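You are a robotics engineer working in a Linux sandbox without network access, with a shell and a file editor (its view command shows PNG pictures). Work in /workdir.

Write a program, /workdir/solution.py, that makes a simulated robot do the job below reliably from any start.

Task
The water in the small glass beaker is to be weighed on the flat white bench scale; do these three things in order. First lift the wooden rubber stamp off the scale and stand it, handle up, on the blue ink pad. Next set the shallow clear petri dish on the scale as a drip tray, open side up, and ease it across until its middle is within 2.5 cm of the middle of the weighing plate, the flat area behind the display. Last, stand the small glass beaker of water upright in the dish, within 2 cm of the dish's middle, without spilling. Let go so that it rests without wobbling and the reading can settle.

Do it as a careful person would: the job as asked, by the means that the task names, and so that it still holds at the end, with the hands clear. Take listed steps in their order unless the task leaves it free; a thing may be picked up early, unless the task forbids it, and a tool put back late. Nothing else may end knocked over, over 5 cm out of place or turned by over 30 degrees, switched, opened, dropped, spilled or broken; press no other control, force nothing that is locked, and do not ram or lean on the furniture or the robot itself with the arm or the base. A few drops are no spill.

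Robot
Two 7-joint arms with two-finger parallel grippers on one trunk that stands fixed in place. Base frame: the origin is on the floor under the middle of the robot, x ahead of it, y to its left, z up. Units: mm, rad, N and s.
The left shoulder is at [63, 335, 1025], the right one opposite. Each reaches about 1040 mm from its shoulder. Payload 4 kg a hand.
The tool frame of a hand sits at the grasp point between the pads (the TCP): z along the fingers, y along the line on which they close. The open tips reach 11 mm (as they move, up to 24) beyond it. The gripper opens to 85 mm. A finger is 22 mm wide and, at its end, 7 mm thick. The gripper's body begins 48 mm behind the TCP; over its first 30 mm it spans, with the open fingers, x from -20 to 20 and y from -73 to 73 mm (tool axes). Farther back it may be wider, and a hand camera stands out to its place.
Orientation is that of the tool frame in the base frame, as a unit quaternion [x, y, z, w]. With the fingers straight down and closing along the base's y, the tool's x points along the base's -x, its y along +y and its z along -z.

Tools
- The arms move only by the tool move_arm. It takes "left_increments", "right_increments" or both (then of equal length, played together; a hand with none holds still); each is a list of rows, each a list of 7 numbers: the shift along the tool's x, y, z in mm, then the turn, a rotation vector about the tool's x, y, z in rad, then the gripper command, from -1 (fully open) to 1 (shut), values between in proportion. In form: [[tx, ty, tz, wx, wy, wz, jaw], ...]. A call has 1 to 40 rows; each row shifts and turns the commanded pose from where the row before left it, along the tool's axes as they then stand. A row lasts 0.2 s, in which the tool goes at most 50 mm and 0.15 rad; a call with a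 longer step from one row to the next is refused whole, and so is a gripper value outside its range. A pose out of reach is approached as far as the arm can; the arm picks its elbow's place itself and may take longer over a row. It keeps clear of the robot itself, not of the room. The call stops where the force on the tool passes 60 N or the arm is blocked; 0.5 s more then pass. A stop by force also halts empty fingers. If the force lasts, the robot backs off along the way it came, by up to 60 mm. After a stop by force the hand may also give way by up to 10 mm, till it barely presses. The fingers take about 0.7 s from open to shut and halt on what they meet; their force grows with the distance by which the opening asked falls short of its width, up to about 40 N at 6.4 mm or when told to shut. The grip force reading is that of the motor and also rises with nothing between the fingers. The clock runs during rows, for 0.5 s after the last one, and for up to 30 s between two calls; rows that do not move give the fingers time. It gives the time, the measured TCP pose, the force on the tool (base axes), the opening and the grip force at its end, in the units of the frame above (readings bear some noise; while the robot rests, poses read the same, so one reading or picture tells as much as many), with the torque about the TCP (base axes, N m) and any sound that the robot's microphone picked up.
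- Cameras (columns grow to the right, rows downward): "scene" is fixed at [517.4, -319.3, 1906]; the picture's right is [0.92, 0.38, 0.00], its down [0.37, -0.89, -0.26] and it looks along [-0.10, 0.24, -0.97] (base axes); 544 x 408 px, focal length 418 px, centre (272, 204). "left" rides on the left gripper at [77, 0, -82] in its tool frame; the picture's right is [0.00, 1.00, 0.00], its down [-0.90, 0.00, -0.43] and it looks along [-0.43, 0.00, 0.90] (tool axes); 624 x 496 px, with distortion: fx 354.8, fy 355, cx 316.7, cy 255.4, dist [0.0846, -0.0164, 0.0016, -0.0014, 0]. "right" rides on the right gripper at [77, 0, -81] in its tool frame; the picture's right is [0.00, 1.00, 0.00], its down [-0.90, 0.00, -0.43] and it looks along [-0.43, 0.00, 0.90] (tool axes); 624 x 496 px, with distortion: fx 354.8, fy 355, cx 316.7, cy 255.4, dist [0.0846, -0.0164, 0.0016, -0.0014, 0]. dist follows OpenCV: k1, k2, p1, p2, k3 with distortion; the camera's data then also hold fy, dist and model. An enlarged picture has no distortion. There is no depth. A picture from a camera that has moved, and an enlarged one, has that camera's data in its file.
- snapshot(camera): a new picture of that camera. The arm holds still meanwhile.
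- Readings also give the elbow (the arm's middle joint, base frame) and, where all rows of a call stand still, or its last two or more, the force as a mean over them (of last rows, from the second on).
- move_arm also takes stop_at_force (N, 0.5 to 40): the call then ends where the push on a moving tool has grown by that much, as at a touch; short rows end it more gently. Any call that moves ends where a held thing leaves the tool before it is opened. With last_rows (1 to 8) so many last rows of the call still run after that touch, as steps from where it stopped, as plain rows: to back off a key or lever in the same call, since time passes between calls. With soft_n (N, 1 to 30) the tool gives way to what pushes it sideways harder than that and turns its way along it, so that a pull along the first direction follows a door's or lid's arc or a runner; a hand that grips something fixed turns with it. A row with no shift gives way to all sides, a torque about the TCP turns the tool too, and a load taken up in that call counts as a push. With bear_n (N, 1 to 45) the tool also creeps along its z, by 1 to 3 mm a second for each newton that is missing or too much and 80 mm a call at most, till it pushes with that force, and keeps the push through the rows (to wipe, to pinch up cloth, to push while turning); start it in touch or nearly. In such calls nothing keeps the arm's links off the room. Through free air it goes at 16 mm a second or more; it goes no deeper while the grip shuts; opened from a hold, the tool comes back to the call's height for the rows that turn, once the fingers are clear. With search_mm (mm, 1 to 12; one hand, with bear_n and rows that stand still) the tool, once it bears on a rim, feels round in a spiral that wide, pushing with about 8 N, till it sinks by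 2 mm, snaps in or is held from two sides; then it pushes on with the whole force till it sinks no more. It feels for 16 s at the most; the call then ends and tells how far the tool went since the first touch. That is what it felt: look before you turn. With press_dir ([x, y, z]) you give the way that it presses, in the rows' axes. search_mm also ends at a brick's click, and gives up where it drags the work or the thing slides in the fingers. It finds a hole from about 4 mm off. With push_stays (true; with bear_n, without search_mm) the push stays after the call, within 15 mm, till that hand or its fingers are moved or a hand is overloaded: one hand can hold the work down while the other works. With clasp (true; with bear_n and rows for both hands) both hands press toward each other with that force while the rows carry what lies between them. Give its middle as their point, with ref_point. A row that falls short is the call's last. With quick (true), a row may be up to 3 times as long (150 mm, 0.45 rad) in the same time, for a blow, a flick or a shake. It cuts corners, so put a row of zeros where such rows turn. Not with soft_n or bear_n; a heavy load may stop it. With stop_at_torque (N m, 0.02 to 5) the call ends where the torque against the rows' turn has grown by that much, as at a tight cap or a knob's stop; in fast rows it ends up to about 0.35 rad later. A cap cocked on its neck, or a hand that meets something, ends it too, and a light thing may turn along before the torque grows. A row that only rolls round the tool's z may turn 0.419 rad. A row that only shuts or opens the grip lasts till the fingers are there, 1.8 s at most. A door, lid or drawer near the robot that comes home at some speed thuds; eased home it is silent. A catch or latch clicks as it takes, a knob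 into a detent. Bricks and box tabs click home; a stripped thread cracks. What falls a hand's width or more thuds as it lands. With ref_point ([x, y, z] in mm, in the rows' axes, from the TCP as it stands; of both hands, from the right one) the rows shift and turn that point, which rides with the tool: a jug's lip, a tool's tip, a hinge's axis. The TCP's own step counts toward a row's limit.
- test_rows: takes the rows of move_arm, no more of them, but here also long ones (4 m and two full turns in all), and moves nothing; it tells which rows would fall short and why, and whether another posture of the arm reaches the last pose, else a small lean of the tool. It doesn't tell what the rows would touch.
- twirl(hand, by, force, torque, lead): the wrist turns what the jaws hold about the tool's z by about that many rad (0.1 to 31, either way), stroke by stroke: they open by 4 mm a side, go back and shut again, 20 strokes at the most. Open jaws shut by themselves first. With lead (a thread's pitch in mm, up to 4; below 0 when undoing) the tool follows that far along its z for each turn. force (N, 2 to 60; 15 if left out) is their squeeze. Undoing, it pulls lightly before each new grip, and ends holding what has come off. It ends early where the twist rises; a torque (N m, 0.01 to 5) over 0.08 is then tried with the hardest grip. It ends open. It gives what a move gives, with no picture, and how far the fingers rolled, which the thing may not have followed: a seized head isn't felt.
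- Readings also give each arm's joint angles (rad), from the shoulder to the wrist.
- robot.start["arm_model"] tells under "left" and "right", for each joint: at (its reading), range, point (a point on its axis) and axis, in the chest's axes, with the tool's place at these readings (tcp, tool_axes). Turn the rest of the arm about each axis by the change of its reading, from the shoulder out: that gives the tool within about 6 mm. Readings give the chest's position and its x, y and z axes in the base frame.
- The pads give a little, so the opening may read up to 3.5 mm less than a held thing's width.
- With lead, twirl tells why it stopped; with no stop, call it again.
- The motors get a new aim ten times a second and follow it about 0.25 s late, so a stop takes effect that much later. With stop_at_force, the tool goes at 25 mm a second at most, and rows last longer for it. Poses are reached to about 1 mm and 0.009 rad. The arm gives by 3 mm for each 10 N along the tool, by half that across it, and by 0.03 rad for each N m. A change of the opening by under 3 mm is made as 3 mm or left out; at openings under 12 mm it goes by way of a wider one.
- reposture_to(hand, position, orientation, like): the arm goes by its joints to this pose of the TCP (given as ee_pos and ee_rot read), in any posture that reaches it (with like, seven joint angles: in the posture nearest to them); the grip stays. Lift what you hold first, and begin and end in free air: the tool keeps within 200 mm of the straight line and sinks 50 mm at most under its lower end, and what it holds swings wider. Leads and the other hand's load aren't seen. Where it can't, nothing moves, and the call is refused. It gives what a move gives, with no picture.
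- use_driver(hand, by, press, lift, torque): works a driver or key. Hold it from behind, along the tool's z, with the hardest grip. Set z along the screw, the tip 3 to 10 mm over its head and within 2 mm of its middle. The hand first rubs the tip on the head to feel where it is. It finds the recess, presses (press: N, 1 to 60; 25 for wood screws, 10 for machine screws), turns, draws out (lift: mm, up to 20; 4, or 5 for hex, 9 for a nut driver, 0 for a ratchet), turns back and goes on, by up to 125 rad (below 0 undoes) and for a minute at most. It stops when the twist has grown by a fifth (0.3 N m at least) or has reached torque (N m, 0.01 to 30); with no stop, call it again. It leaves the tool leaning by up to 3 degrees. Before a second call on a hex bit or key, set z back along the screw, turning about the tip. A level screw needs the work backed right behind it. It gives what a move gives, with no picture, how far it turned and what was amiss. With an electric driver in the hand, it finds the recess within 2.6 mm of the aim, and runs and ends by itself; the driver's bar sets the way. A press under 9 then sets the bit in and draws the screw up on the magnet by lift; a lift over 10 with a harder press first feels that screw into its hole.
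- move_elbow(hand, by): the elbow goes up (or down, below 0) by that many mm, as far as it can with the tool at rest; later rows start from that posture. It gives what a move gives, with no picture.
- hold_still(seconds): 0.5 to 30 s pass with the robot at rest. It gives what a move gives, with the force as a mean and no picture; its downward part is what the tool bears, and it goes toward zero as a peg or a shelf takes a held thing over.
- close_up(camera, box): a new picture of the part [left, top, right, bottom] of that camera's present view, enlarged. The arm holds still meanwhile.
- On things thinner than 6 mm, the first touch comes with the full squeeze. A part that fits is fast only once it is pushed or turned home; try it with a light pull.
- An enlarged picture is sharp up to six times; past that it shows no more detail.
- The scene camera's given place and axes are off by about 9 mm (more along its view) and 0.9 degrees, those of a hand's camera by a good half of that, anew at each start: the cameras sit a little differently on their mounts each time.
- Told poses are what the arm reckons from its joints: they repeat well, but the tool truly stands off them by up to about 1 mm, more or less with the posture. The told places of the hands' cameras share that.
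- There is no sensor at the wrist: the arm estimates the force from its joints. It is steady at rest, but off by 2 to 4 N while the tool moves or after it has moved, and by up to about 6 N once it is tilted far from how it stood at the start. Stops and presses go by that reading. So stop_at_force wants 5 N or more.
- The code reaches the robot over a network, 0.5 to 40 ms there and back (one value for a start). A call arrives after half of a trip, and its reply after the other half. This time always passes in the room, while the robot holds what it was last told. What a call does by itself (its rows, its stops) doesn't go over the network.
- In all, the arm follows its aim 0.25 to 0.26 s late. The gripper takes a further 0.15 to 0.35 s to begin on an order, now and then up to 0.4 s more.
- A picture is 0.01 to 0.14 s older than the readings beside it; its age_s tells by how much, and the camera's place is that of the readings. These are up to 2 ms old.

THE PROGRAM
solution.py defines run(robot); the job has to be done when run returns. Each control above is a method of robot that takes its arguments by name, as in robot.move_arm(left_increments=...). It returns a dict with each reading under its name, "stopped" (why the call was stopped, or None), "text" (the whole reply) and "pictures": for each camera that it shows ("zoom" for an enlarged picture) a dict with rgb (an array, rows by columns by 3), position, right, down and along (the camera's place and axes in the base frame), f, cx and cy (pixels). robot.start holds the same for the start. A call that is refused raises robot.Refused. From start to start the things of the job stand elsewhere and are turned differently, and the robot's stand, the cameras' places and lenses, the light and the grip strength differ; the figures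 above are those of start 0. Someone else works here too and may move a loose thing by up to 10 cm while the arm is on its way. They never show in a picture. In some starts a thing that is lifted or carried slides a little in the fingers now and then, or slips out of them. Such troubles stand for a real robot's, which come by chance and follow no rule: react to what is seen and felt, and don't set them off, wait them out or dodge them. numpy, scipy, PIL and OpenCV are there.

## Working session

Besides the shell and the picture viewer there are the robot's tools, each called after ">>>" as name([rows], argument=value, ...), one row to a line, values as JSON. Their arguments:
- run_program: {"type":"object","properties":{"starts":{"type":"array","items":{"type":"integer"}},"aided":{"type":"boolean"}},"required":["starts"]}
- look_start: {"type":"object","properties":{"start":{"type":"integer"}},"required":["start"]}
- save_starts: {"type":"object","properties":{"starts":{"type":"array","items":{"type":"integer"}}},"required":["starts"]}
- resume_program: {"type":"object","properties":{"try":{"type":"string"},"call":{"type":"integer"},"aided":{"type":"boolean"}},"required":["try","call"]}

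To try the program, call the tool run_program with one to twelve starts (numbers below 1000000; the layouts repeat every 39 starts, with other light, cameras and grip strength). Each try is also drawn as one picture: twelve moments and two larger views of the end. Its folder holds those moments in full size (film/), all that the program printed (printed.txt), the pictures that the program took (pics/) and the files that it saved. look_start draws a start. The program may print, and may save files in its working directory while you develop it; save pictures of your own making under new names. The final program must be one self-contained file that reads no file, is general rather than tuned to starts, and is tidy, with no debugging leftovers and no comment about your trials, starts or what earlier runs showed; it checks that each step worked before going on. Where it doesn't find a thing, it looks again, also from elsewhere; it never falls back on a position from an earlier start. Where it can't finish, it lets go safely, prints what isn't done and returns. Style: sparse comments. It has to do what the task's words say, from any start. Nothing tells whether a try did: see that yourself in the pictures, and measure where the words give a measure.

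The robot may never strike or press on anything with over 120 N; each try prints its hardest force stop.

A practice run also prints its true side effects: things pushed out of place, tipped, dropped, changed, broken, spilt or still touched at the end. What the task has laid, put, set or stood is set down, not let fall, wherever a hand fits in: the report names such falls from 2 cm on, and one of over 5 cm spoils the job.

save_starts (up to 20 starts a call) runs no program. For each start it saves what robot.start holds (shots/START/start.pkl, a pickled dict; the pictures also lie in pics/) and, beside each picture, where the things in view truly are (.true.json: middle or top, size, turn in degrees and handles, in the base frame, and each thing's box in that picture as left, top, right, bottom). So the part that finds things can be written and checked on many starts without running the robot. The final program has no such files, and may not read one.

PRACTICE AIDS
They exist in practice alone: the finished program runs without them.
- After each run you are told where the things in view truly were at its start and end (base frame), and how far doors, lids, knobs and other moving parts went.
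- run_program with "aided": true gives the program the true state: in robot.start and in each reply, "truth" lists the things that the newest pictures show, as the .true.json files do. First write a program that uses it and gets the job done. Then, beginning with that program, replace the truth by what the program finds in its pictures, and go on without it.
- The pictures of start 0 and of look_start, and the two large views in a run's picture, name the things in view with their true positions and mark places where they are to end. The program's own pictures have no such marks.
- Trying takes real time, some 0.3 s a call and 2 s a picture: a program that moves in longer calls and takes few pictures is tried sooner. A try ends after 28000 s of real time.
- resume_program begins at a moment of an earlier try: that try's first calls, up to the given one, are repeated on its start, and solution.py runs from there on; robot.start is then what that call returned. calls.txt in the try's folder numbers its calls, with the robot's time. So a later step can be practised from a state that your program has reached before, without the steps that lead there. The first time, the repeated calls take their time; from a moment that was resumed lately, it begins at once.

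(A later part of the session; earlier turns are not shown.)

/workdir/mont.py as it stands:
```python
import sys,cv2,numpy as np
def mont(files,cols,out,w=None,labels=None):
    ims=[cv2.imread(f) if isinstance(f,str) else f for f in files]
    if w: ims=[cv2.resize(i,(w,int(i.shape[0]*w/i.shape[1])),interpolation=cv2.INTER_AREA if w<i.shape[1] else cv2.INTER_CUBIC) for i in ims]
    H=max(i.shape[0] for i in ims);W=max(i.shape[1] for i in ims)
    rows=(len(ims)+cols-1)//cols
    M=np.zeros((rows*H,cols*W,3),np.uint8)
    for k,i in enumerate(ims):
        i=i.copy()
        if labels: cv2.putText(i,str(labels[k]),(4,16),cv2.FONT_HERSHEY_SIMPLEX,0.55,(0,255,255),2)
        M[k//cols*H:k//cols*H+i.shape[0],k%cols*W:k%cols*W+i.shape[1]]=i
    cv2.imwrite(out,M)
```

```bash
cd /workdir && cat arm.py && cat vis_cam.py
```

```text
class Trouble(Exception):
    """Something went wrong that another attempt may put right."""


def lean(heading, tilt):
    """Fingers down and tipped forward by `tilt` degrees, with the camera on the far side."""
    return Rot.from_euler("ZYX", [heading, -np.radians(tilt), np.pi])


def turning(turn, shares):
    return Rot.from_rotvec(np.outer(shares, turn))


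def both_ways(turn):
    """A rotation vector and the one that reaches the same end the other way round."""
    return turn, turn * (1 - 2 * np.pi / norm(turn))


def hand_outline(gap):
    """Points on the outside of the gripper and its camera, in the tool frame."""
    tip, inner = tip_reach(gap), gap / 2
    sections = [(11, inner + 8, tip), (11, inner + 17, tip - 15), (16, inner + 32, tip - 45), (21, 55 + gap / 4.5, -48)]
    points = [(a * x, b * y, z) for x, y, z in sections for a in (-1, 1) for b in (-1, -0.5, 0.5, 1)]
    return np.array(points + [(x, y, z) for x, z in ((55, -70), (100, -75), (-75, -110)) for y in (-25, 25)])


class Arm:
    """One arm: `pos` and `rot` are its measured pose, `aim` and `facing` the commanded one."""

    def __init__(self, robot, side):
        self.robot, self.side = robot, side
        self.sign = 1 if side == "left" else -1
        self.jaw, self.held = -1.0, 0.0
        self.mount = self.parked = None
        self.read(robot.start)
        self.aim, self.facing = self.pos, self.rot

    def read(self, reply):
        self.pos = np.array(reply[self.side + "_ee_pos"], float)
        self.rot = Rot.from_quat(reply[self.side + "_ee_rot"])
        self.gap = reply[self.side + "_finger_gap"]
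        self.joints = np.array(reply[self.side + "_joint angles"])

    def from_shoulder(self, xy):
        return xy - np.multiply(SHOULDER, (1, self.sign))

    def heading(self, xy):
        """The direction away from the shoulder, in which the arm reaches farthest."""
        return np.arctan2(*self.from_shoulder(xy)[::-1])

    def turn_to(self, rot):
        """The rotation vector to this orientation; a long turn goes the way that unwinds the wrist."""
        turn = (rot * self.facing.inv()).as_rotvec()
        if norm(turn) < 2:
            return turn
        return min(both_ways(turn), key=lambda way: abs(self.joints[6] * self.sign + way @ self.facing.apply([0, 0, 1])))

    def rows(self, points, frames):
        """The rows that lead from the first of these poses through the others."""
        back = frames[:-1].inv()
        shifts, turns = back.apply(np.diff(points, axis=0)), (back * frames[1:]).as_rotvec()
        return {self.side + "_increments": np.c_[shifts, turns, np.full(len(back), self.jaw)].tolist()}

    def reaches(self, points, frames):
        lead = turning(self.turn_to(frames[0]), (0, 0.5)) * self.facing
        rows = self.rows(np.vstack([self.aim, (self.aim + points[0]) / 2, points]), Rot.concatenate([lead, frames]))
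        return "every row is in reach" in self.robot.test_rows(**rows)["text"]

    def send(self, points, frames, **guard):
        """Play the poses in one call; tell whether a touch ended it."""
        reply = self.robot.move_arm(**self.rows(points, frames), **guard)
        self.read(reply)
        stopped = reply["stopped"] or ""
        off = norm(points[-1] - self.pos) + 150 * (frames[-1].inv() * self.rot).magnitude()
        self.aim, self.facing = (self.pos, self.rot) if stopped or off > 7 else (points[-1], frames[-1])
        if self.held and ("left the tool" in stopped or self.gap < self.held / 2):
            self.held = 0.0
            raise Trouble("the thing slipped out of the fingers")
        touched = bool(guard) and "changed by as much" in stopped
        if not touched and (stopped or off > 12):
            raise Trouble(f"the {self.side} hand did not get there: {stopped or 'out of reach'}")
        return touched

    def follow(self, path, turn, pace, feel=False):
        """Follow a path at up to `pace` mm a row; with `feel`, stop at a touch and tell of it."""
        path = np.vstack([self.aim, path])
        length = norm(np.diff(path, axis=0), axis=1).max() * (len(path) - 1)
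        count = int(max(length / pace, norm(turn) / 0.14) * (1 if feel else 1.5)) + 1
        shares = np.linspace(0, 1, count + 1)
        if not feel:
            shares = shares ** 2 * (3 - 2 * shares)
        points = np.column_stack([np.interp(shares, np.linspace(0, 1, len(path)), axis) for axis in path.T])
        frames = turning(turn, shares) * self.facing
        guard = {"stop_at_force": 6} if feel else {}
        return any(self.send(points[i:i + 41], frames[i:i + 41], **guard) for i in range(0, count, 40))

    def go(self, pos, rot=None, pace=40, feel=False):
        return self.follow(pos, np.zeros(3) if rot is None else self.turn_to(rot), pace, feel)

    def lower(self, expected, lowest):
        """Go down till something bears; a touch above the expected height has to be felt twice."""
        last = np.inf
        for _ in range(5):
            if not self.go(at(self.aim, lowest), pace=1.5, feel=True):
                break
            if self.pos[2] < expected + 3 or last - self.pos[2] < 1.5:
                return
            last = self.pos[2]
            self.go(self.aim + (0, 0, 2))
        raise Trouble("nothing was felt below the hand")

    def grip(self, gap):
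        self.jaw, self.held = 1 - 2 * min(gap, OPEN) / OPEN, 0.0
        self.send(np.array([self.aim] * 3), Rot.concatenate([self.facing] * 3))

    def take(self, width):
        self.grip(0)
        if not max(width - 6, 2) < self.gap < 1.1 * width + 4.5:
            raise Trouble(f"the fingers shut to {self.gap:.0f} mm")
        self.held = self.gap

    def back_out(self):
        """Draw the fingers back the way they point, else straight up, to a height that clears the loose things."""
        for way in "back", "back", "up", "up":
            axis, rise = self.facing.apply([0, 0, 1]), TRAVEL - self.aim[2]
            easy = lean(self.heading(self.aim[:2]), 28).apply([0, 0, 1])
            with suppress(Trouble):
                if rise > 1 and way == "back":
                    self.go(self.aim + axis * rise / axis[2], pace=20)
                elif rise > 1:
                    self.follow(at(self.aim, TRAVEL), np.cross(axis, easy), 20)
                return
        raise Trouble(f"the {self.side} hand cannot draw back")

    def unwind(self):
        """Back out; where long turns have wound the arm up, go to the parking posture by the joints."""
        self.back_out()
        if self.parked and abs(self.joints - self.parked["like"]).max() > 2.2:
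            with suppress(Trouble):
                self.go(at(self.aim, LOOKOUT + 40))
            with suppress(self.robot.Refused):
                self.read(self.robot.reposture_to(hand=self.side, **self.parked))
                self.aim, self.facing = self.pos, self.rot

    def park(self):
        self.unwind()
        self.go((400, 340 * self.sign, LOOKOUT), lean(0, 20))

    def picture(self):
        return self.robot.snapshot(camera=self.side)["pictures"][self.side]

    def look(self):
        return View(self.picture(), self.mount, (self.pos, self.rot, self.gap))

    def prepare(self):
        """Roll the camera to the far side and gauge its mounting by the fingers against the bench."""
        self.go((400, 340 * self.sign, LOOKOUT))
        self.park()
        brightest = 0
        for y in (310, 170):
            self.go((REACH, y * self.sign, LOOKOUT), lean(0, 45))
            pic = self.picture()
            brightest = np.maximum(brightest, pic["rgb"])
        self.mount = fit_mount({**pic, "rgb": brightest}, self.pos, self.rot, self.gap)
        self.park()
        self.parked = {"position": self.pos.tolist(), "orientation": self.rot.as_quat().tolist(), "like": self.joints.tolist()}
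"""Stand the stamp on the ink pad, ease the dish to the middle of the scale and stand the beaker in it."""
from collections import namedtuple
from contextlib import suppress
from itertools import product

import cv2
import numpy as np
from numpy.lib.stride_tricks import sliding_window_view
from numpy.linalg import norm
from scipy import ndimage, optimize
from scipy.spatial import KDTree
from scipy.spatial.transform import Rotation as Rot

# Lengths are in mm, in the base frame.
BENCH = 910.0
CLUTTER_TOP = BENCH + 110
TRAVEL = BENCH + 130
LOOKOUT = BENCH + 235
SHOULDER = (63, 335)
REACH = 600.0
OPEN = 85.0
PAN_OFFSET = 18
EASE = 30.0
ATTEMPTS = 16


def at(xy, z):
    xy = np.asarray(xy, float)[..., :2]
    return np.concatenate([xy, np.broadcast_to(z, xy.shape[:-1])[..., None]], -1)


def unit(angle):
    return np.array([np.cos(angle), np.sin(angle)])


def wrap(angle, period=2 * np.pi):
    return (angle + period / 2) % period - period / 2


def tip_reach(gap):
    """How far the finger tips stand beyond the TCP at this opening."""
    return 24 - 13 * (max(gap, 0) / 85) ** 2.5


def sample(image, uv):
    return ndimage.map_coordinates(image, [uv[..., 1], uv[..., 0]], order=1, mode="nearest")


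def tones(rgb):
    """Brightness, red over green and red over blue, all logarithmic."""
    log = np.log(rgb + 8)
    return np.dstack([log.mean(2), log[..., 0] - log[..., 1], log[..., 0] - log[..., 2]])


def ramp(x, zero, one):
    return np.clip((x - zero) / (one - zero), 0, 1)


class View:
    """A picture with its camera; `mount` corrects a hand camera's place and roll."""

    def __init__(self, pic, mount=np.zeros(4), tool=None):
        self.pic = pic
        told = np.array([pic["right"], pic["down"], pic["along"]], float)
        self.pos = np.array(pic["position"], float) + mount[:3] @ told
        self.axes = Rot.from_rotvec([0, 0, mount[3]]).as_matrix() @ told
        self.rgb = np.asarray(pic["rgb"], np.float32)
        self.clear = np.ones(self.rgb.shape[:2], np.uint8)
        if tool is not None:
            self.hide_fingers(*tool)
        tone = tones(self.rgb[::4, ::4])[self.clear[::4, ::4] > 0]
        self.white = np.median(tone[tone[:, 0] >= np.percentile(tone[:, 0], 50)], axis=0)

    def project(self, points):
        q = (points - self.pos) @ self.axes.T
        depth = np.maximum(q[..., 2], 1.0)
        x, y = np.clip(q[..., 0] / depth, -1.5, 1.5), np.clip(q[..., 1] / depth, -1.5, 1.5)
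        k1, k2, p1, p2, k3 = self.pic.get("dist", np.zeros(5))
        r2 = x * x + y * y
        gain = 1 + r2 * (k1 + r2 * (k2 + r2 * k3))
        u = x * gain + 2 * p1 * x * y + p2 * (r2 + 2 * x * x)
        v = y * gain + p1 * (r2 + 2 * y * y) + 2 * p2 * x * y
        f = self.pic["f"]
        return np.stack([self.pic["cx"] + f * u, self.pic["cy"] + self.pic.get("fy", f) * v], -1)

    def hide(self, points):
        hull = cv2.convexHull(self.project(points).astype(np.int32))
        cv2.fillConvexPoly(self.clear, hull, 0)

    def hide_fingers(self, pos, rot, gap):
        tip, inner = tip_reach(gap) + 1, gap / 2 - 1
        pad = [(12, inner, tip), (12, inner + 10, tip), (12, inner, tip - 39), (12, inner + 10, tip - 39)]
        link = [(8, inner + 17, tip - 10), (8, inner + 5, tip - 10), (16, inner + 32, tip - 45),
                (21, inner + 3, tip - 45), (21, 75, -48), (21, 12, -55)]
        for part in (pad, link):
            for side in (1, -1):
                corners = [(s * x, side * y, z) for x, y, z in part for s in (1, -1)]
                self.hide(rot.apply(corners) + pos)
        self.hide(rot.apply([(x, y, z) for x in (-25, 25) for y in (-30, 30) for z in (-47, -60)]) + pos)

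    def onto(self, point, z):
        """Where the line of sight through `point` meets the height z."""
        return (self.pos + (point - self.pos) * (z - self.pos[2]) / (point[2] - self.pos[2]))[:2]


def fit_mount(pic, pos, rot, gap):
    """A hand camera's mounting error, from where the open fingers show in its picture."""
    tip, inner = tip_reach(gap), gap / 2
    edges = [((11, inner + 1.5, tip), (11, inner + 6, tip), (0, 0, 1), 8),
             ((8, inner, tip), (-7, inner, tip), (0, -1, 0), 12),
             ((-11, inner, tip - 4), (-11, inner, tip - 30), (-1, 0, 0), 16),
             ((11, inner + 7.5, tip - 1), (11, inner + 7.5, tip - 6), (0, 1, 0), 5)]
    points, outward = [], []
    for side in (1, -1):
        for a, b, out, n in edges:
            points += list(np.linspace(a, b, n) * (1, side, 1))
            outward += [np.multiply(out, (1, side, 1))] * n
    points, outward = rot.apply(points) + pos, rot.apply(outward)
    view = View(pic)
    light = np.log(view.rgb.mean(2) + 15)
    uv = view.project(points)
    tangent = np.gradient(uv, axis=0)
    last = np.cumsum([e[3] for e in edges] * 2) - 1
    tangent[last], tangent[last[:-1] + 1] = tangent[last - 1], tangent[last[:-1] + 2]
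    normal = tangent[:, ::-1] * (1, -1) / norm(tangent, axis=1)[:, None]
    normal *= np.sign(((view.project(points + outward) - uv) * normal).sum(1))[:, None]

    def contrast(seen, image, reach):
        step = sample(image, seen + reach * normal) - sample(image, seen - reach * normal)
        return np.tanh(step / 0.8).mean(-1)

    grid = np.mgrid[-18:18.1:1, -18:18.1:1, -22:22.1:2].reshape(3, -1).T
    coarse = contrast(view.project(points - (grid @ view.axes)[:, None]), cv2.GaussianBlur(light, (0, 0), 1.5), 3)
    guess = np.append(grid[np.argmax(coarse)], 0)

    def misfit(m, image, reach):
        turned = view.pos + (points - m[:3] @ view.axes - view.pos) @ view.axes.T @ Rot.from_rotvec(
            [0, 0, m[3] / 50]).as_matrix().T @ view.axes
        return -contrast(view.project(turned), image, reach)

    for image, reach in ((cv2.GaussianBlur(light, (0, 0), 1.5), 2), (cv2.GaussianBlur(view.rgb.mean(2) / 60, (0, 0), 1), 1)):
        guess, _ = climb(lambda m: misfit(m, image, reach), guess, 0.5)
    return guess / (1, 1, 1, 50)


def climb(cost, start, size):
    start = np.asarray(start, float)
    simplex = np.vstack([start, start + np.eye(len(start)) * size])
    best = optimize.minimize(cost, start, method="Nelder-Mead",
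                             options={"initial_simplex": simplex, "xatol": 0.03, "fatol": 1e-4})
    return best.x, best.fun
```

```bash
cd /workdir && cat vis_find.py; cat build.py dev.py inj_fling.py
```

```text
class Plan:
    """A view redrawn as seen from straight above, true to scale at the height z."""

    def __init__(self, view, z, centre, half, step):
        n = int(half / step)
        self.step = step
        self.origin = np.asarray(centre[:2], float) - n * step
        self.xy = self.origin + step * np.dstack(np.meshgrid(np.arange(2 * n + 1), np.arange(2 * n + 1)))
        uv = view.project(np.dstack([self.xy, np.full(self.xy.shape[:2], float(z))])).astype(np.float32)
        blur = 0.35 * step * view.pic["f"] / max(view.pos[2] - z, 50)
        rgb = cv2.GaussianBlur(view.rgb, (0, 0), max(blur, 0.6))
        self.rgb = cv2.remap(rgb, uv, None, cv2.INTER_LINEAR, borderMode=cv2.BORDER_REPLICATE)
        self.seen = cv2.erode(cv2.remap(view.clear, uv, None, cv2.INTER_NEAREST), np.ones((3, 3))).astype(np.float32)
        self.tone = np.float32(tones(self.rgb) - view.white)
        self.cues = {}

    def cue(self, name):
        if name not in self.cues:
            self.cues[name] = self.edges() if name == "edge" else CUES[name](*np.moveaxis(self.tone, 2, 0)) * self.seen
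        return self.cues[name]

    def edges(self):
        """Edge strength (up to 1) with twice the edge's direction as its complex angle."""
        slope = (cv2.Sobel(self.tone, cv2.CV_32F, 1, 0) + 1j * cv2.Sobel(self.tone, cv2.CV_32F, 0, 1)) / 8
        square = (slope ** 2).sum(2)
        real, imag, power = (cv2.GaussianBlur(x, (0, 0), 1.0) for x in (square.real, square.imag, (abs(slope) ** 2).sum(2)))
        return (real + 1j * imag) / (power + 0.014 ** 2) * self.seen


CUES = {
    "dark": lambda v, rg, rb: ramp(v, -0.4, -0.8),
    "ink": lambda v, rg, rb: ramp(rb, -0.18, -0.32) * ramp(v, -0.2, -0.5),
    "green": lambda v, rg, rb: ramp(rg, 0.0, -0.05) * ramp(v, -0.9, -0.6) * ramp(rb, -0.45, -0.3),
    "water": lambda v, rg, rb: CUES["green"](v, rg, rb) * ramp(v, 0.08, -0.02),
    "knob": lambda v, rg, rb: ramp(v, -0.45, -0.7) * ramp(rg, 0.08, 0.18) * ramp(rb, 0.85, 0.65),
    "block": lambda v, rg, rb: ramp(v, -1.1, -0.85) * ramp(rg, 0.4, 0.3) * ramp(rb, 0.25, 0.4),
    "wood": lambda v, rg, rb: ramp(rg, 0.07, 0.15) * ramp(rb, 0.95, 0.8),
}


def circle(radius, centre=0):
    normal = np.exp(2j * np.pi * np.arange(int(4 * radius)) / int(4 * radius))
    return centre + radius * normal, normal


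def outline(length, width, corner=0.0, centre=0):
    points, normals = [], []
    for turn, (a, b) in enumerate([(length, width), (width, length)] * 2):
        side = a / 2 + 1j * np.arange(-b / 2 + corner + 1, b / 2 - corner, 1.5)
        arc = np.exp(1j * np.linspace(0, np.pi / 2, int(corner)))
        points += [side * 1j ** turn, (a / 2 - corner + 1j * (b / 2 - corner) + corner * arc) * 1j ** turn]
        normals += [np.full(len(side), 1j ** turn), arc * 1j ** turn]
    return centre + np.concatenate(points), np.concatenate(normals)


def patch(length, width, centre=0):
    x, y = np.meshgrid(np.linspace(-0.5, 0.5, int(length / 2.5) + 1), np.linspace(-0.5, 0.5, int(width / 2.5) + 1))
    return centre + (length * x + 1j * width * y).ravel(), None


def ring(inner, outer, centre=0):
    points = patch(2 * outer, 2 * outer)[0]
    return centre + points[(abs(points) >= inner) & (abs(points) <= outer)], None


class Shape:
    """A thing's size and its look from above: parts of (cue, weight, height over its foot, (points, normals)).

    It counts as found from the score `least` on, and it rests on what is `base` along from its middle.
    """

    def __init__(self, name, size, corner, period, least, parts, base=0, tilt=0):
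        self.name, self.size, self.corner, self.base, self.tilt = name, size, corner, base, tilt
        self.period, self.least, self.parts = period, least, parts
        self.radius = max(abs(part[3][0]).max() for part in parts)
        self.total = sum(part[1] for part in parts if part[1] > 0)


def standing(tilt):
    """The stamp under its knob, leaning by `tilt` (rad; real along its block, imaginary across)."""
    block, top, knob = -45 * tilt, 19 + 18 * abs(tilt), 66 + 9 * abs(tilt)
    return Shape("stamp", (62, 30, 77), 0, 2 * np.pi if tilt else np.pi, 0.62 if tilt else 0.6, [
        ("knob", 1, knob, ring(0, 11)), ("edge", 1, knob, circle(13.7)), ("edge", 1, top, outline(61, 28, 0, block)),
        ("block", 0.7, top, patch(10, 22, block + 23)), ("block", 0.7, top, patch(10, 22, block - 23)),
        ("wood", 0.5, top, patch(54, 22, block)), ("wood", -1.5, top - 7, outline(84, 52, 0, block))], tilt=tilt)


def on_end(dip):
    """The stamp fallen onto an end of its block, with the handle dipping by `dip` (rad)."""
    turn = np.exp(1j * dip)
    base, face, knob = np.array([19.5 - 31j, 29 + 31j, -26]) * turn
    top, low = (face - base).imag, (knob - base).imag
    return Shape("stamp", (77, 30, 62), 0, 2 * np.pi, 0.63, [
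        ("edge", 1.5, top, outline(16, 28, 0, face.real - 1)), ("block", 1.5, top, patch(10, 22, face.real - 2)),
        ("dark", 1, top, patch(1, 22, face.real + 8.5)), ("wood", -1.5, top, outline(2, 50, 0, face.real + 16)),
        ("knob", 1, low, ring(0, 10, knob.real - 1)), ("edge", 1, low, circle(12.5, knob.real)),
        ("block", -1, top, patch(3, 24, face.real - 14))], base=base.real + 5, tilt=dip)


SCALE = Shape("scale", (220, 170, 18), 18, 2 * np.pi, 0.52, [
    ("edge", 3, 18, outline(218, 168, 18)), ("edge", 1, 18, outline(23.5, 60, centre=-85)),
    ("edge", 0.7, 18, circle(9, -85.5 - 55j)), ("dark", 0.5, 18, ring(5, 7.5, -85.5 - 55j)),
    ("green", 0.7, 18, patch(18, 54, -85)), ("dark", -1.5, 18, patch(160, 150, 20))])
PAD = Shape("ink pad", (110, 75, 12), 0, np.pi, 0.55, [
    ("edge", 1, 11, outline(109, 74)), ("ink", 1, 12, outline(100, 65)), ("ink", 0.5, 12, outline(86, 51)),
    ("ink", -1.5, 12, outline(124, 89))])
STAMP = standing(0)
LEANING = tuple(standing(tilt) for tilt in (0.27, 0.42j, 0.3 + 0.3j, 0.3 - 0.3j))
FALLEN = Shape("stamp", (77, 62, 30), 0, 2 * np.pi, 0.62, [
    ("edge", 1.5, 30, outline(19, 61, centre=29)), ("block", 1, 30, outline(13, 58, centre=27.5)),
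    ("knob", 1, 15, ring(0, 10, -27)), ("knob", 1, 15, patch(26, 7)), ("edge", 1, 15, circle(12.5, -26)),
    ("wood", -0.7, 15, patch(20, 8, 18j)), ("wood", -0.7, 15, patch(20, 8, -18j))])
ON_END = on_end(0), on_end(0.31)
DISH = Shape("dish", (88, 88, 14), 44, 0, 0.6, [("edge", 1, 13, circle(43)), ("dark", -0.5, 4, ring(0, 38))])
BEAKER = Shape("beaker", (58, 58, 73), 29, 0, 0.56, [
    ("edge", 1, 35, circle(23.5)), ("water", 1, 35, ring(0, 20)), ("water", -0.8, 35, ring(29, 36))])
MOUTH = Shape("beaker's mouth", (58, 58, 73), 29, 0, 0.5, [("edge", 1, 72, circle(27))])


class Find:
    """A thing as it was seen: its middle, its turn and the height of its foot."""

    def __init__(self, shape, xy, yaw, foot, score):
        self.shape, self.xy, self.yaw, self.foot, self.score = shape, np.asarray(xy, float), yaw, foot, score

    @property
    def top(self):
        return self.foot + self.shape.size[2]

    def certainty(self):
        return self.score - self.shape.least

    def point(self, offset):
        spot = offset * np.exp(1j * self.yaw)
        return self.xy + np.stack([spot.real, spot.imag], -1)

    def border(self, margin=0):
        length, width, _ = self.shape.size
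        return self.point(outline(length + 2 * margin, width + 2 * margin, self.shape.corner + margin)[0][::4])

    def hull(self, margin=0):
        return np.vstack([at(self.border(margin), z) for z in (self.foot, self.top)])

    def distance(self, xy):
        """How far points lie outside the outline; below zero inside."""
        local = (xy - self.xy) @ (1, 1j) * np.exp(-1j * self.yaw)
        length, width, _ = self.shape.size
        a, b = abs(local.real) - length / 2 + self.shape.corner, abs(local.imag) - width / 2 + self.shape.corner
        return np.hypot(np.maximum(a, 0), np.maximum(b, 0)) + np.minimum(np.maximum(a, b), 0) - self.shape.corner


def plans_for(view, shape, foot, centre, half, step):
    return {z: Plan(view, foot + z, centre, half, step) for z in {part[2] for part in shape.parts}}


def search(view, shape, foot, centre, within):
    """The best match of the shape on a coarse grid, at most `within` from `centre`."""
    step = 3.0 if shape.radius > 60 else 2.0
    n, margin = int(within / step), int(shape.radius / step) + 2
    plans = plans_for(view, shape, foot, centre, (n + margin + 0.5) * step, step)
    xy = next(iter(plans.values())).xy[margin:-margin, margin:-margin]
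    outside = norm(xy - centre[:2], axis=2) > within
    best = Find(shape, centre[:2], 0, foot, -1)
    for yaw in np.linspace(0, shape.period, int(shape.period * shape.radius / step / 2.5) + 1, endpoint=False):
        score = np.zeros(outside.shape, np.float32)
        for cue, weight, z, (points, normals) in shape.parts:
            some = slice(None, None, len(points) // (50 if shape.period else 100) + 1)
            cells = np.round(points[some] * np.exp(1j * yaw) / step) + margin * (1 + 1j)
            cells = cells.imag.astype(int), cells.real.astype(int)
            values = sliding_window_view(plans[z].cue(cue), outside.shape)[cells]
            seen = sliding_window_view(plans[z].seen, outside.shape)[cells].mean(0)
            if cue == "edge":
                values = (values * np.complex64(np.conj(normals[some] * np.exp(1j * yaw)) ** 2)[:, None, None]).real
            score += weight / shape.total * values.mean(0) / np.maximum(seen, 0.6)
        score[outside] = -1
        if score.max() > best.score:
            best = Find(shape, xy.reshape(-1, 2)[np.argmax(score)], yaw, foot, score.max())
    return best


def refine(view, guess):
    shape = guess.shape
    step = max(0.8, 0.9 * (view.pos[2] - guess.foot) / view.pic["f"])
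    plans = plans_for(view, shape, guess.foot, guess.xy, shape.radius + 15, step)

    def score(q):
        turn = np.exp(1j * (guess.yaw + q[2] / shape.radius * bool(shape.period)))
        result = 0
        for cue, weight, z, (points, normals) in shape.parts:
            spots = points * turn
            cells = (np.c_[spots.real, spots.imag] + guess.xy + q[:2] - plans[z].origin) / step
            values = sample(plans[z].cue(cue), cells)
            if cue == "edge":
                values = (values * np.conj(normals * turn) ** 2).real
            result += weight * values.mean() / max(sample(plans[z].seen, cells).mean(), 0.6)
        return result / shape.total

    q, cost = climb(lambda q: -score(q), np.zeros(3), 1.5)
    return Find(shape, guess.xy + q[:2], guess.yaw + q[2] / shape.radius * bool(shape.period), guess.foot, -cost)


def detect(view, shape, feet, centre, within):
    """The best match of the shape, standing at any of the heights `feet`."""
    return max((refine(view, search(view, shape, foot, np.asarray(centre, float), within)) for foot in feet),
               key=lambda find: find.score)



def clutter_in(view, things):
    """Points of the bench that are covered by something dark other than the known things."""
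    for thing in things:
        view.hide(thing.hull(14))
    plan = Plan(view, BENCH, view.pos + (60, 0, 0), 240, 2.5)
    dark = cv2.morphologyEx(np.uint8(plan.cue("dark") > 0.5), cv2.MORPH_OPEN, np.ones((2, 2)))
    return plan.xy[dark > 0][::3]
import sys
s='\n\n\n'.join(open(f).read().strip('\n') for f in ['vis_cam.py','vis_find.py','arm.py','job.py'])+'\n'
s=s.replace('\n\n\n\n','\n\n\n')
open('clean.py','w').write(s)
for extra in sys.argv[1:]: s+=open(extra).read()
open('solution.py','w').write(s)
compile(s,'solution.py','exec')
print(len(s.split('\n')),'lines')


# ---- development wrapper ----
import pickle, time, traceback
_LOG, _TXT, _T = [], [], {}
_NAMES = {'rubber stamp': 'stamp', 'ink pad': 'ink pad', 'petri dish': 'dish', 'small beaker': 'beaker', 'bench scale': 'scale'}
_NOW = {'t': 0, 'n': 0}
np.set_printoptions(precision=1, suppress=True, linewidth=200)
def _log(*a): _TXT.append(f"{_NOW['t']:.1f} #{_NOW['n']} " + ' '.join(map(str, a)))
def _say(*a): _log('!!', *a); print(f"{_NOW['t']:.0f}s", *a)
def _where():
    return '/'.join(f.name for f in traceback.extract_stack()[:-2] if f.name not in ('run', '_run0', 'send', '<genexpr>', '<module>', 'repeat', 'call', 'wrapped', 'picture', 'look') and 'solution' in f.filename)
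class _Robot:
    def __init__(s, robot): s.robot = robot; s.start = robot.start; s.Refused = robot.Refused; s.note(robot.start)
    def note(s, r):
        for t in r.get('truth', []):
            n = _NAMES.get(t['name'])
            if not n: continue
            o = _T.get(n)
            if o is None or norm(np.subtract(o['centre'], t['centre'])) > 1.5 or o['tilt'] != t['tilt']:
                _log('      >', n, t['centre'], t['yaw'], t['tilt'])
            _T[n] = t
    def __getattr__(s, name):
        def call(**kw):
            r = getattr(s.robot, name)(**kw)
            _NOW['n'] += 1
            _NOW['t'] = r.get('time', _NOW['t'])
            if name == 'move_arm':
                side = 'left' if 'left_increments' in kw else 'right'
                _log(side[0], _where(), r[side + '_ee_pos'], 'F', r[side + '_wrist_force'], 'gap', r[side + '_finger_gap'], 'N', r[side + '_grip_force'], np.array(r[side + '_joint angles']), (r['stopped'] or '')[:75], 'OUT OF REACH' if 'out of reach' in r['text'] else '')
            if name == 'reposture_to': _log('REPOSTURE', r[kw['hand'] + '_ee_pos'], r[kw['hand'] + '_joint angles'], r['stopped'])
            if name == 'test_rows' and 'every row' not in r['text']: _log('  unreachable')
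            if name == 'snapshot':
                s.note(r)
                cam = kw['camera']; p = dict(r['pictures'][cam]); p['rgb'] = cv2.imencode('.png', p['rgb'])[1]
                arm = _JOB[0].arms[1 if cam == 'left' else -1]
                _LOG.append(dict(tag=_where(), cam=cam, pic=p, pos=arm.pos, quat=arm.rot.as_quat(), gap=arm.gap, mount=arm.mount, truth=dict(_T), t=_NOW['t'], n=_NOW['n']))
                _log('  pic', len(_LOG) - 1, _where())
            return r
        return call
_JOB = []
_init0 = Job.__init__
def _init(s, robot): _init0(s, robot); _JOB.append(s)
Job.__init__ = _init
_match0 = Job.match
def _match(s, view, shape, centre, within):
    f = _match0(s, view, shape, centre, within)
    t = _T.get(shape.name.replace('fallen ', ''))
    _log('    match', ('fallen' if f.shape is FALLEN else f'end{ON_END.index(f.shape)}' if f.shape in ON_END else f'lean{LEANING.index(f.shape)}' if f.shape in LEANING else shape.name), f.xy, f'yaw {np.degrees(f.yaw):.0f} foot {f.foot:.0f} score {f.score:.2f}', '' if t is None else f"err {f.xy - t['centre'][:2]}", 'ok' if f.certainty()>0 else 'NO')
    return f
Job.match = _match
_plan0 = Job.choose
def _plan(s, thing, *a):
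    r = _plan0(s, thing, *a); _log('    plan', thing.shape.name, r.pos, np.degrees(r.rot.as_euler('ZYX')[:2]), 'goal', r.goal, 'turn', np.degrees(r.turn), r.bend); return r
Job.choose = _plan
def _tinit(s, *a): Exception.__init__(s, *a); (_log if '_fling' in _where() or 'unwind' in _where() else _say)('trouble:', *a, '@', _where().replace('/go', '')[-40:])
Trouble.__init__ = _tinit
_run0 = run
def run(robot):
    t0 = time.process_time()
    try: _run0(_Robot(robot))
    finally:
        _log('cpu', time.process_time() - t0, 'mounts', *[a.mount for a in _JOB[0].arms.values()])
        pickle.dump(_LOG, open('log.pkl', 'wb')); open('log.txt', 'w').write('\n'.join(_TXT))
        _JOB[0].clutter is None or np.save('clutter.npy', _JOB[0].clutter.data)


# ---- practice only: let the stamp go at a slant somewhere on its way, several times a start ----
_ROUNDS = 3
_EDGE = 0.5
_rng = None
def _fling(s):
    arm = s.use_arm_for(s.things[PAD].xy)
    a, b = s._from, s.things[PAD].xy
    goal = a + _rng.uniform(0.15, 1.0) * (b - a)
    goal[0] = min(max(goal[0] - 10, s.front + 20), s.things[SCALE].xy[0] + 30)
    h = arm.heading(goal) + _rng.uniform(-0.6, 0.3)
    along = _rng.random() < 0.6
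    def plan(st):
        g = arm.heading(st.xy)
        if along: g += np.clip(wrap(st.yaw - g, np.pi), -1.1, 1.1)
        return Move(0, at(st.xy, st.foot + 63), lean(g, 55), goal, spin(h - g))
    if _rng.random() < _EDGE:
        flat = s.things[SCALE if _rng.random() < 0.5 else PAD]
        line = a + np.outer(np.linspace(0, 1, 200), b - a)
        goal = line[np.argmin(abs(flat.distance(line) - _rng.uniform(2, 16)))]
        stamp, move = s.close_in(STAMP, s.plan_stamp); s.grasp(stamp, move)
        s.carry(stamp, move._replace(goal=goal, turn=spin(_rng.uniform(-0.5, 0.5)), bend=0))
        arm.go(arm.aim - (0, 0, 8)); arm.grip(arm.gap + 40); _say('let fall at edge of', flat.shape.name); arm.back_out()
        return
    stamp, move = s.close_in(STAMP, plan); s.grasp(stamp, move)
    s.carry(stamp, move)
    arm.go(arm.aim + (0, 0, 8))
    d = h + (np.clip(wrap(stamp.yaw - h, np.pi), -0.6, 0.6) if along else _rng.uniform(-0.6, 0.6))
    arm.follow(arm.aim, at(unit(d + np.pi / 2), 0) * _rng.uniform(1.0, 1.2), 10)
    arm.go(arm.aim - (0, 0, 14))
    arm.grip(arm.gap + 40)
    _say('let fall at', goal, 'toward', round(np.degrees(wrap(d))))
    arm.back_out()
def _go(robot):
    global _rng
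    job = Job(robot); job.survey()
    _rng = np.random.default_rng(int(abs(job.things[PAD].xy[1]) * 1000) % 9973)
    job._from = job.things[STAMP].xy
    try:
        for k in range(_ROUNDS):
            try: _fling(job)
            except Trouble: job.let_go()
            if not job.stamp_is_set():
                t = _T['stamp']; _say('lies', t['centre'], t['yaw'], t['tilt'])
                job.repeat(job.move_stamp, job.stamp_is_set)
            t = _T['stamp']; _say('SET', np.subtract(t['centre'], _T['ink pad']['centre']), t['tilt'])
    except Trouble as why:
        t = _T['stamp']; _say('FAILED', why, t['centre'], t['yaw'], t['tilt'])
    with suppress(Trouble): job.let_go()
_run0 = _go
```

```bash
cd /workdir && grep -n "!!\|      >\|plan " runs/028_start232/log.txt | cut -c1-190 | head -150
```

```text
1:0.0 #0       > stamp [568.0, 8.0, 966.0] -51.0 0
2:0.0 #0       > ink pad [511.0, -368.0, 916.0] -101.0 0
3:0.0 #0       > dish [520.0, 190.0, 917.0] -90.0 0
4:0.0 #0       > beaker [638.0, 236.0, 947.0] -55.0 0
5:0.0 #0       > scale [570.0, 0.0, 919.0] -90.0 0
40:43.9 #22     plan stamp [567.9   6.6 991. ] [ 34.1 -28. ] goal [ 513.6 -366.1] turn [  0.    0.  -50.9] 0
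56:89.6 #34 !! let fall at edge of scale
60:94.6 #38       > stamp [536.0, -140.0, 925.0] -13.0 89
63:94.6 #38 !! lies [536.0, -140.0, 925.0] -13.0 89
64:94.6 #39     plan stamp [ 543.7 -116.1  940. ] [-103.2   25. ] goal [ 639.5 -172.2] turn [  0.    0.  -60.9] 0
85:157.9 #57       > stamp [642.0, -170.0, 925.0] -75.0 89
88:157.9 #58     plan stamp [ 657.2 -166.4  933. ] [ 14.8 -48. ] goal [ 513.6 -366.1] turn [-86.2  47.6  71.1] 0
103:201.1 #69 !! trouble: the thing slipped out of the fingers @ _go/move_stamp/carry/follow
108:210.5 #74       > stamp [586.0, -356.0, 925.0] -10.0 89
109:210.5 #74       > ink pad [526.0, -299.0, 916.0] -100.0 0
112:210.5 #75     plan stamp [ 591.7 -327.8  942. ] [-99.1   0. ] goal [ 639.5 -352.2] turn [  0.    0.  -82.5] 0
134:267.8 #93       > stamp [640.0, -352.0, 925.0] -93.0 89
137:267.8 #94     plan stamp [ 654.6 -354.   933. ] [ -3.1 -48. ] goal [ 513.6 -366.1] turn [-80.7  62.9  84.1] 0
156:321.0 #110       > stamp [528.0, -418.0, 925.0] 14.0 89
159:321.0 #111     plan stamp [ 520.9 -386.9  953. ] [-76.3   0. ] goal [ 639.5 -452.2] turn [   0.     0.  -115.1] 0
168:342.7 #118     plan stamp [ 522.5 -390.3  953. ] [-76.7   0. ] goal [ 639.5 -452.2] turn [   0.     0.  -114.8] 0
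181:375.1 #127 !! trouble: the fingers shut to 0 mm @ _go/move_stamp/grasp/take
183:376.2 #128 !! trouble: the right hand did not get there: stopped in row 4 (right hand): the held thing left the tool; the commanded pose is now the measured one @ _go/let_go/back_out/fol
189:382.8 #133     plan stamp [ 521.2 -391.1  953. ] [-75.9   0. ] goal [ 639.5 -452.2] turn [   0.     0.  -115.6] 0
202:419.3 #142 !! trouble: the fingers shut to 0 mm @ _go/move_stamp/grasp/take
204:420.4 #143 !! trouble: the right hand did not get there: stopped in row 4 (right hand): the held thing left the tool; the commanded pose is now the measured one @ _go/let_go/back_out/fol
208:427.1 #147       > stamp [532.0, -419.0, 925.0] 14.0 89
211:427.1 #148     plan stamp [ 526.1 -390.3  953. ] [-75.9   0. ] goal [ 639.5 -452.2] turn [   0.     0.  -115.5] 0
224:457.1 #157 !! trouble: the right hand did not get there: stopped in row 1 (right hand): the held thing left the tool; the commanded pose is now the measured one @ _go/move_stamp/grasp/ta
228:464.1 #161       > stamp [548.0, -416.0, 925.0] 14.0 89
231:464.1 #162     plan stamp [ 543.  -388.2  953. ] [104.3   0. ] goal [ 639.5 -452.2] turn [   0.     0.  -115.8] 0
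245:497.7 #172 !! trouble: the thing slipped out of the fingers @ _go/move_stamp/carry/follow
249:505.4 #176       > stamp [549.0, -414.0, 925.0] 15.0 89
252:505.4 #177     plan stamp [ 543.1 -387.   953. ] [105.6   0. ] goal [ 639.5 -452.2] turn [   0.    0. -117.] 0
271:552.5 #193       > stamp [640.0, -452.0, 925.0] -102.0 89
274:552.5 #194     plan stamp [ 654.  -454.9  933. ] [-12.5 -48. ] goal [ 513.6 -366.1] turn [-77.1  70.9  90.6] 0
295:612.0 #212       > stamp [528.0, -418.0, 925.0] 12.0 89
298:612.0 #213     plan stamp [ 522.4 -386.7  953. ] [-78.1   0. ] goal [ 639.5 -452.2] turn [   0.     0.  -113.3] 0
307:633.9 #220     plan stamp [ 524.  -390.4  953. ] [-78.4   0. ] goal [ 639.5 -452.2] turn [   0.    0. -113.] 0
320:668.9 #229 !! trouble: the fingers shut to 0 mm @ _go/move_stamp/grasp/take
322:669.9 #230 !! trouble: the right hand did not get there: stopped in row 4 (right hand): the held thing left the tool; the commanded pose is now the measured one @ _go/let_go/back_out/fol
326:676.7 #234       > stamp [545.0, -415.0, 925.0] 12.0 89
329:676.7 #235     plan stamp [ 540.2 -389.2  953. ] [102.   0.] goal [ 639.5 -452.2] turn [   0.     0.  -113.4] 0
348:722.0 #251       > stamp [641.0, -452.0, 925.0] -101.0 89
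351:722.0 #252     plan stamp [ 655.4 -454.3  933. ] [-11.8 -48. ] goal [ 513.6 -366.1] turn [-77.4  70.3  90.1] 0
370:770.8 #268       > stamp [526.0, -417.0, 925.0] 12.0 89
373:770.8 #269     plan stamp [ 520.5 -385.3  953. ] [-78.6   0. ] goal [ 639.5 -452.2] turn [   0.     0.  -112.8] 0
382:791.6 #276     plan stamp [ 522.  -388.5  953. ] [-78.2   0. ] goal [ 639.5 -452.2] turn [   0.     0.  -113.2] 0
406:850.1 #296       > stamp [644.0, -452.0, 925.0] -102.0 89
409:850.1 #297     plan stamp [ 658.1 -456.4  933. ] [-12.5 -48. ] goal [ 513.6 -366.1] turn [-77.1  70.9  90.6] 0
430:912.9 #315       > stamp [531.0, -415.0, 925.0] 17.0 89
433:912.9 #316     plan stamp [ 522.2 -384.5  953. ] [-73.3   0. ] goal [ 639.5 -452.2] turn [   0.     0.  -118.1] 0
457:970.5 #336       > stamp [645.0, -453.0, 925.0] -101.0 89
460:970.5 #336 !! trouble: the fingers shut to 0 mm @ _go
461:970.5 #336 !! FAILED the fingers shut to 0 mm [645.0, -453.0, 925.0] -101.0 89
```

```bash
cd /workdir && sed -n 84,160p runs/028_start232/log.txt | grep -v "  pic " | sed 's/_go\///; s/move_stamp\///' | cut -c1-200
```

```text
157.9 #56 r stamp_is_set/locate/look_down/go/follow [548.6, -170.2, 1099.5] F [-1.4, 0.0, 0.0] gap 85.2 N 0.0 [-1.8 -0.4 -1.7  1.6 -0.5  1.   0.2]  
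157.9 #57       > stamp [642.0, -170.0, 925.0] -75.0 89
157.9 #57     match fallen [ 644.2 -169.8] yaw 15 foot 910 score 0.90 err [2.2 0.2] ok
157.9 #58     plan stamp [ 657.2 -166.4  933. ] [ 14.8 -48. ] goal [ 513.6 -366.1] turn [-86.2  47.6  71.1] 0
172.1 #59 r close_in/grip [548.4, -170.3, 1099.7] F [-1.2, 0.7, 0.6] gap 78.0 N 0.0 [-1.8 -0.4 -1.7  1.6 -0.5  1.   0.2]  
173.7 #60 r close_in/go/follow [531.2, -200.0, 1050.5] F [-1.5, 1.7, -0.3] gap 78.0 N 0.0 [-1.8 -0.1 -1.9  2.2 -1.   0.2  1. ]  
173.7 #61     match fallen [ 642.1 -168.6] yaw 13 foot 910 score 0.86 err [0.1 1.4] ok
181.2 #62 r close_in/go/follow [622.7, -172.8, 963.8] F [-0.1, 1.4, 0.5] gap 78.0 N 0.1 [-2.3 -0.5 -2.2  2.1 -1.9  0.5  1.8]  
181.2 #63     match fallen [ 642.9 -169.9] yaw 15 foot 910 score 0.90 err [0.9 0.1] ok
186.7 #64 r close_in/go/follow [623.1, -174.4, 963.9] F [0.4, 2.2, 0.8] gap 78.0 N 0.0 [-2.3 -0.5 -2.2  2.1 -1.9  0.5  1.8]  
186.7 #65     match fallen [ 643.2 -170.1] yaw 15 foot 910 score 0.90 err [ 1.2 -0.1] ok
193.9 #66 r grasp/go/follow [656.1, -165.6, 933.3] F [0.4, 1.6, 1.1] gap 78.0 N 0.1 [-2.3 -0.7 -2.2  2.  -2.   0.5  1.8]  
195.9 #67 r grasp/take/grip [655.9, -165.6, 933.5] F [0.5, 1.6, 1.1] gap 61.9 N 22.3 [-2.3 -0.7 -2.2  2.  -2.   0.5  1.8]  
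197.2 #68 r carry/go/follow [655.3, -165.9, 948.5] F [-0.2, 2.7, 0.1] gap 61.9 N 22.0 [-2.3 -0.6 -2.3  2.  -2.   0.5  1.8]  
201.1 #69 r carry/follow [542.2, -314.1, 973.2] F [0.5, 0.3, -1.1] gap 48.0 N 2.0 [-2.1 -0.7 -1.9  1.7 -0.2  0.9  1.7] stopped in row 18 (right hand): the held thing left the tool; the commanded 
201.1 #69 !! trouble: the thing slipped out of the fingers @ carry/follow
203.0 #70 r let_go/grip [541.8, -314.4, 973.2] F [1.2, -0.6, -0.4] gap 78.0 N 0.1 [-2.1 -0.7 -1.9  1.7 -0.2  0.9  1.7]  
204.9 #71 r let_go/back_out/go/follow [526.4, -281.5, 1040.4] F [0.6, 0.2, -1.2] gap 78.0 N 0.1 [-2.  -0.6 -1.9  1.5 -0.2  1.2  1.6]  
206.2 #72 r stamp_is_set/locate/look_down/grip [526.4, -281.5, 1040.3] F [0.6, 0.1, -1.2] gap 85.2 N 0.0 [-2.  -0.6 -1.9  1.5 -0.2  1.2  1.6]  
210.5 #73 r stamp_is_set/locate/look_down/go/follow [483.7, -322.0, 1099.7] F [1.0, 0.3, -2.3] gap 85.2 N 0.0 [-1.7 -0.4 -1.2  1.8 -0.7  1.1  0.7]  
210.5 #74       > stamp [586.0, -356.0, 925.0] -10.0 89
210.5 #74       > ink pad [526.0, -299.0, 916.0] -100.0 0
210.5 #74     match fallen [ 587.1 -356.5] yaw 81 foot 910 score 0.89 err [ 1.1 -0.5] ok
210.5 #75     plan stamp [ 591.7 -327.8  942. ] [-99.1   0. ] goal [ 639.5 -352.2] turn [  0.    0.  -82.5] 0
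217.7 #76 r close_in/grip [483.7, -322.0, 1099.7] F [0.1, 1.6, 0.1] gap 78.0 N 0.1 [-1.7 -0.4 -1.2  1.8 -0.7  1.1  0.7]  
222.3 #77 r close_in/go/follow [592.0, -327.7, 1050.4] F [0.3, 0.1, -1.2] gap 78.0 N 0.0 [-2.6 -0.9 -1.6  1.1 -1.   1.8 -1.1]  
222.3 #78     match fallen [ 587.8 -358.1] yaw 79 foot 910 score 0.88 err [ 1.8 -2.1] ok
226.8 #79 r close_in/go/follow [592.0, -329.5, 986.8] F [-0.4, 1.8, -1.6] gap 78.0 N 0.1 [-2.6 -1.  -1.6  1.2 -1.   1.7 -1. ]  
226.8 #80     match fallen [ 587.9 -358.3] yaw 79 foot 910 score 0.85 err [ 1.9 -2.3] ok
232.2 #81 r close_in/go/follow [592.0, -329.7, 987.0] F [-0.4, 1.7, -1.4] gap 78.0 N 0.1 [-2.6 -1.  -1.6  1.2 -1.   1.7 -1. ]  
232.2 #82     match fallen [ 588.2 -357.9] yaw 80 foot 910 score 0.85 err [ 2.2 -1.9] ok
239.0 #83 r grasp/go/follow [592.2, -329.9, 941.7] F [-0.5, 0.5, -1.8] gap 78.0 N 0.0 [-2.6 -1.  -1.6  1.3 -1.   1.6 -1. ]  
241.0 #84 r grasp/take/grip [592.0, -329.9, 942.1] F [-0.2, 0.3, -1.3] gap 62.4 N 22.4 [-2.6 -1.  -1.6  1.3 -1.   1.6 -1. ]  
242.9 #85 r carry/go/follow [593.0, -329.9, 969.5] F [1.2, 0.6, -1.6] gap 62.4 N 21.7 [-2.6 -1.  -1.6  1.3 -1.   1.7 -1. ]  
246.6 #86 r carry/follow [668.2, -353.9, 957.0] F [0.2, 1.7, -1.5] gap 62.4 N 22.0 [-2.8 -1.1 -1.6  0.9 -1.2  1.8 -2.6]  
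250.0 #87 r put_down/set_down/lower/go/follow [667.7, -353.6, 942.1] F [-0.3, 0.5, -1.0] gap 62.4 N 22.3 [-2.8 -1.2 -1.6  1.  -1.2  1.8 -2.5] stopped in row 14 (right hand): the force on the tool chan
251.6 #88 r put_down/let_go/grip [667.7, -353.6, 942.1] F [-0.3, 0.6, -1.5] gap 85.2 N 0.1 [-2.8 -1.2 -1.6  1.  -1.2  1.8 -2.5]  
253.7 #89 r put_down/let_go/back_out/go/follow [667.8, -353.4, 1040.2] F [0.2, 0.5, -0.9] gap 85.2 N 0.0 [-2.9 -1.  -1.6  0.7 -1.2  2.  -2.7]  
255.3 #90 r stamp_is_set/locate/look_down/unwind/go/follow [667.1, -353.8, 1111.5] F [0.6, 0.1, -1.8] gap 85.2 N 0.0 [-3.1 -0.9 -2.   0.3 -0.9  2.1 -2.9]  OUT OF REACH
255.3 #90 trouble: the right hand did not get there: out of reach @ mp_is_set/locate/look_down/unwind/follow
265.8 #91 REPOSTURE [400.8, -339.9, 1145.3] [-1.239, -0.309, -0.789, 1.751, -0.386, 1.3, 0.487] None
267.8 #92 r stamp_is_set/locate/look_down/go/follow [549.0, -353.1, 1098.9] F [1.1, -0.5, -0.3] gap 85.2 N 0.1 [-1.   0.2 -1.1  1.7  0.3  0.9 -0.2]  
267.8 #93       > stamp [640.0, -352.0, 925.0] -93.0 89
267.8 #93     match fallen [ 641.1 -353.2] yaw 357 foot 910 score 0.91 err [ 1.1 -1.2] ok
267.8 #94     plan stamp [ 654.6 -354.   933. ] [ -3.1 -48. ] goal [ 513.6 -366.1] turn [-80.7  62.9  84.1] 0
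276.7 #95 r close_in/grip [549.0, -353.0, 1100.1] F [0.3, 1.0, -0.5] gap 78.0 N 0.1 [-1.   0.2 -1.1  1.7  0.3  0.9 -0.2]  
278.5 #96 r close_in/go/follow [524.0, -346.8, 1049.7] F [0.2, 0.5, 0.2] gap 78.0 N 0.0 [-2.   0.  -1.9  2.2  0.3  0.1 -0.3]  
278.5 #97     match fallen [ 641. -351.] yaw 356 foot 910 score 0.86 err [1. 1.] ok
288.2 #98 r close_in/go/follow [620.7, -350.0, 962.7] F [0.4, 2.2, -0.5] gap 78.0 N 0.0 [-0.8  0.6 -1.1  2.1  2.   0.6 -1.8]  
288.2 #99     match fallen [ 641.8 -352.3] yaw 357 foot 910 score 0.91 err [ 1.8 -0.3] ok
293.4 #100 r close_in/go/follow [621.1, -351.9, 963.0] F [-0.3, 2.8, -0.8] gap 78.0 N 0.0 [-0.8  0.6 -1.1  2.1  2.   0.6 -1.8]  
293.4 #101     match fallen [ 641.  -352.1] yaw 357 foot 910 score 0.90 err [ 1.  -0.1] ok
299.6 #102 r grasp/go/follow [653.7, -352.9, 933.0] F [-0.2, 1.2, 0.4] gap 78.0 N 0.1 [-0.7  0.7 -1.   2.1  2.1  0.6 -1.8]  
301.7 #103 r grasp/take/grip [653.7, -352.9, 932.7] F [0.3, 1.1, 0.7] gap 61.9 N 21.9 [-0.7  0.7 -1.   2.1  2.1  0.6 -1.8]  
303.0 #104 r carry/go/follow [653.2, -353.0, 948.1] F [-0.1, 1.9, -1.3] gap 61.9 N 22.0 [-0.7  0.7 -1.   2.   2.   0.6 -1.8]  
308.7 #105 r carry/follow [510.4, -358.6, 961.3] F [0.1, 1.2, 0.3] gap 61.9 N 21.8 [-0.2  0.7 -1.   1.8  1.2  1.6  0.7]  
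311.9 #106 r put_down/set_down/lower/go/follow [511.0, -358.5, 947.5] F [-0.8, 1.7, 0.2] gap 61.9 N 21.8 [-0.2  0.7 -1.   1.8  1.2  1.6  0.6] stopped in row 13 (right hand): the force on the tool chan
313.4 #107 r put_down/let_go/grip [510.2, -359.6, 947.5] F [-1.2, 1.2, 0.3] gap 85.2 N 0.1 [-0.2  0.7 -1.   1.8  1.2  1.6  0.6]  
315.9 #108 r put_down/let_go/back_out/go/follow [485.4, -279.3, 1039.9] F [-0.7, 0.3, -1.0] gap 85.2 N 0.2 [-0.1  0.6 -1.1  1.6  1.1  1.8  0.7]  
321.0 #109 r stamp_is_set/locate/look_down/go/follow [452.4, -366.2, 1099.9] F [0.4, 0.9, -0.7] gap 85.2 N 0.0 [-1.2 -0.2 -0.9  1.9 -0.4  0.9  0.5]  
321.0 #110       > stamp [528.0, -418.0, 925.0] 14.0 89
321.0 #110     match fallen [ 527.8 -415.1] yaw 104 foot 922 score 0.78 err [-0.2  2.9] ok
321.0 #111     plan stamp [ 520.9 -386.9  953. ] [-76.3   0. ] goal [ 639.5 -452.2] turn [   0.     0.  -115.1] 0
329.7 #112 r close_in/grip [452.5, -366.1, 1099.9] F [0.0, 1.0, -0.7] gap 78.0 N 0.0 [-1.2 -0.2 -0.9  1.9 -0.4  0.9  0.5]  
```

```bash
cd /workdir && ls runs/028_start232/ && cat runs/028_start232/printed.txt | head -40; cat show.py
```

```text
calls.txt
clutter.npy
film
film.png
log.pkl
log.txt
pics
printed.txt
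solution.py
90s let fall at edge of scale
95s lies [536.0, -140.0, 925.0] -13.0 89
201s trouble: the thing slipped out of the fingers @ _go/move_stamp/carry/follow
375s trouble: the fingers shut to 0 mm @ _go/move_stamp/grasp/take
376s trouble: the right hand did not get there: stopped in row 4 (right hand): the held thing left the tool; the commanded pose is now the measured one @ _go/let_go/back_out/follow
419s trouble: the fingers shut to 0 mm @ _go/move_stamp/grasp/take
420s trouble: the right hand did not get there: stopped in row 4 (right hand): the held thing left the tool; the commanded pose is now the measured one @ _go/let_go/back_out/follow
457s trouble: the right hand did not get there: stopped in row 1 (right hand): the held thing left the tool; the commanded pose is now the measured one @ _go/move_stamp/grasp/take/grip
498s trouble: the thing slipped out of the fingers @ _go/move_stamp/carry/follow
669s trouble: the fingers shut to 0 mm @ _go/move_stamp/grasp/take
670s trouble: the right hand did not get there: stopped in row 4 (right hand): the held thing left the tool; the commanded pose is now the measured one @ _go/let_go/back_out/follow
970s trouble: the fingers shut to 0 mm @ _go
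970s FAILED the fingers shut to 0 mm [645.0, -453.0, 925.0] -101.0 89
import sys,pickle,cv2
from mont import mont
ims=[];lab=[]
w=520
for a in sys.argv[1:]:
    if a.startswith('w='): w=int(a[2:]);continue
    r,ks=a.split(':');L=pickle.load(open(f'runs/{r}/log.pkl','rb'))
    for k in ks.split(','):
        e=L[int(k)];ims.append(cv2.imdecode(e['pic']['rgb'],1)[...,::-1]);lab.append(f"{r} {k}")
mont(ims,min(len(ims),1600//w),'v/a.png',w=w,labels=lab)
```

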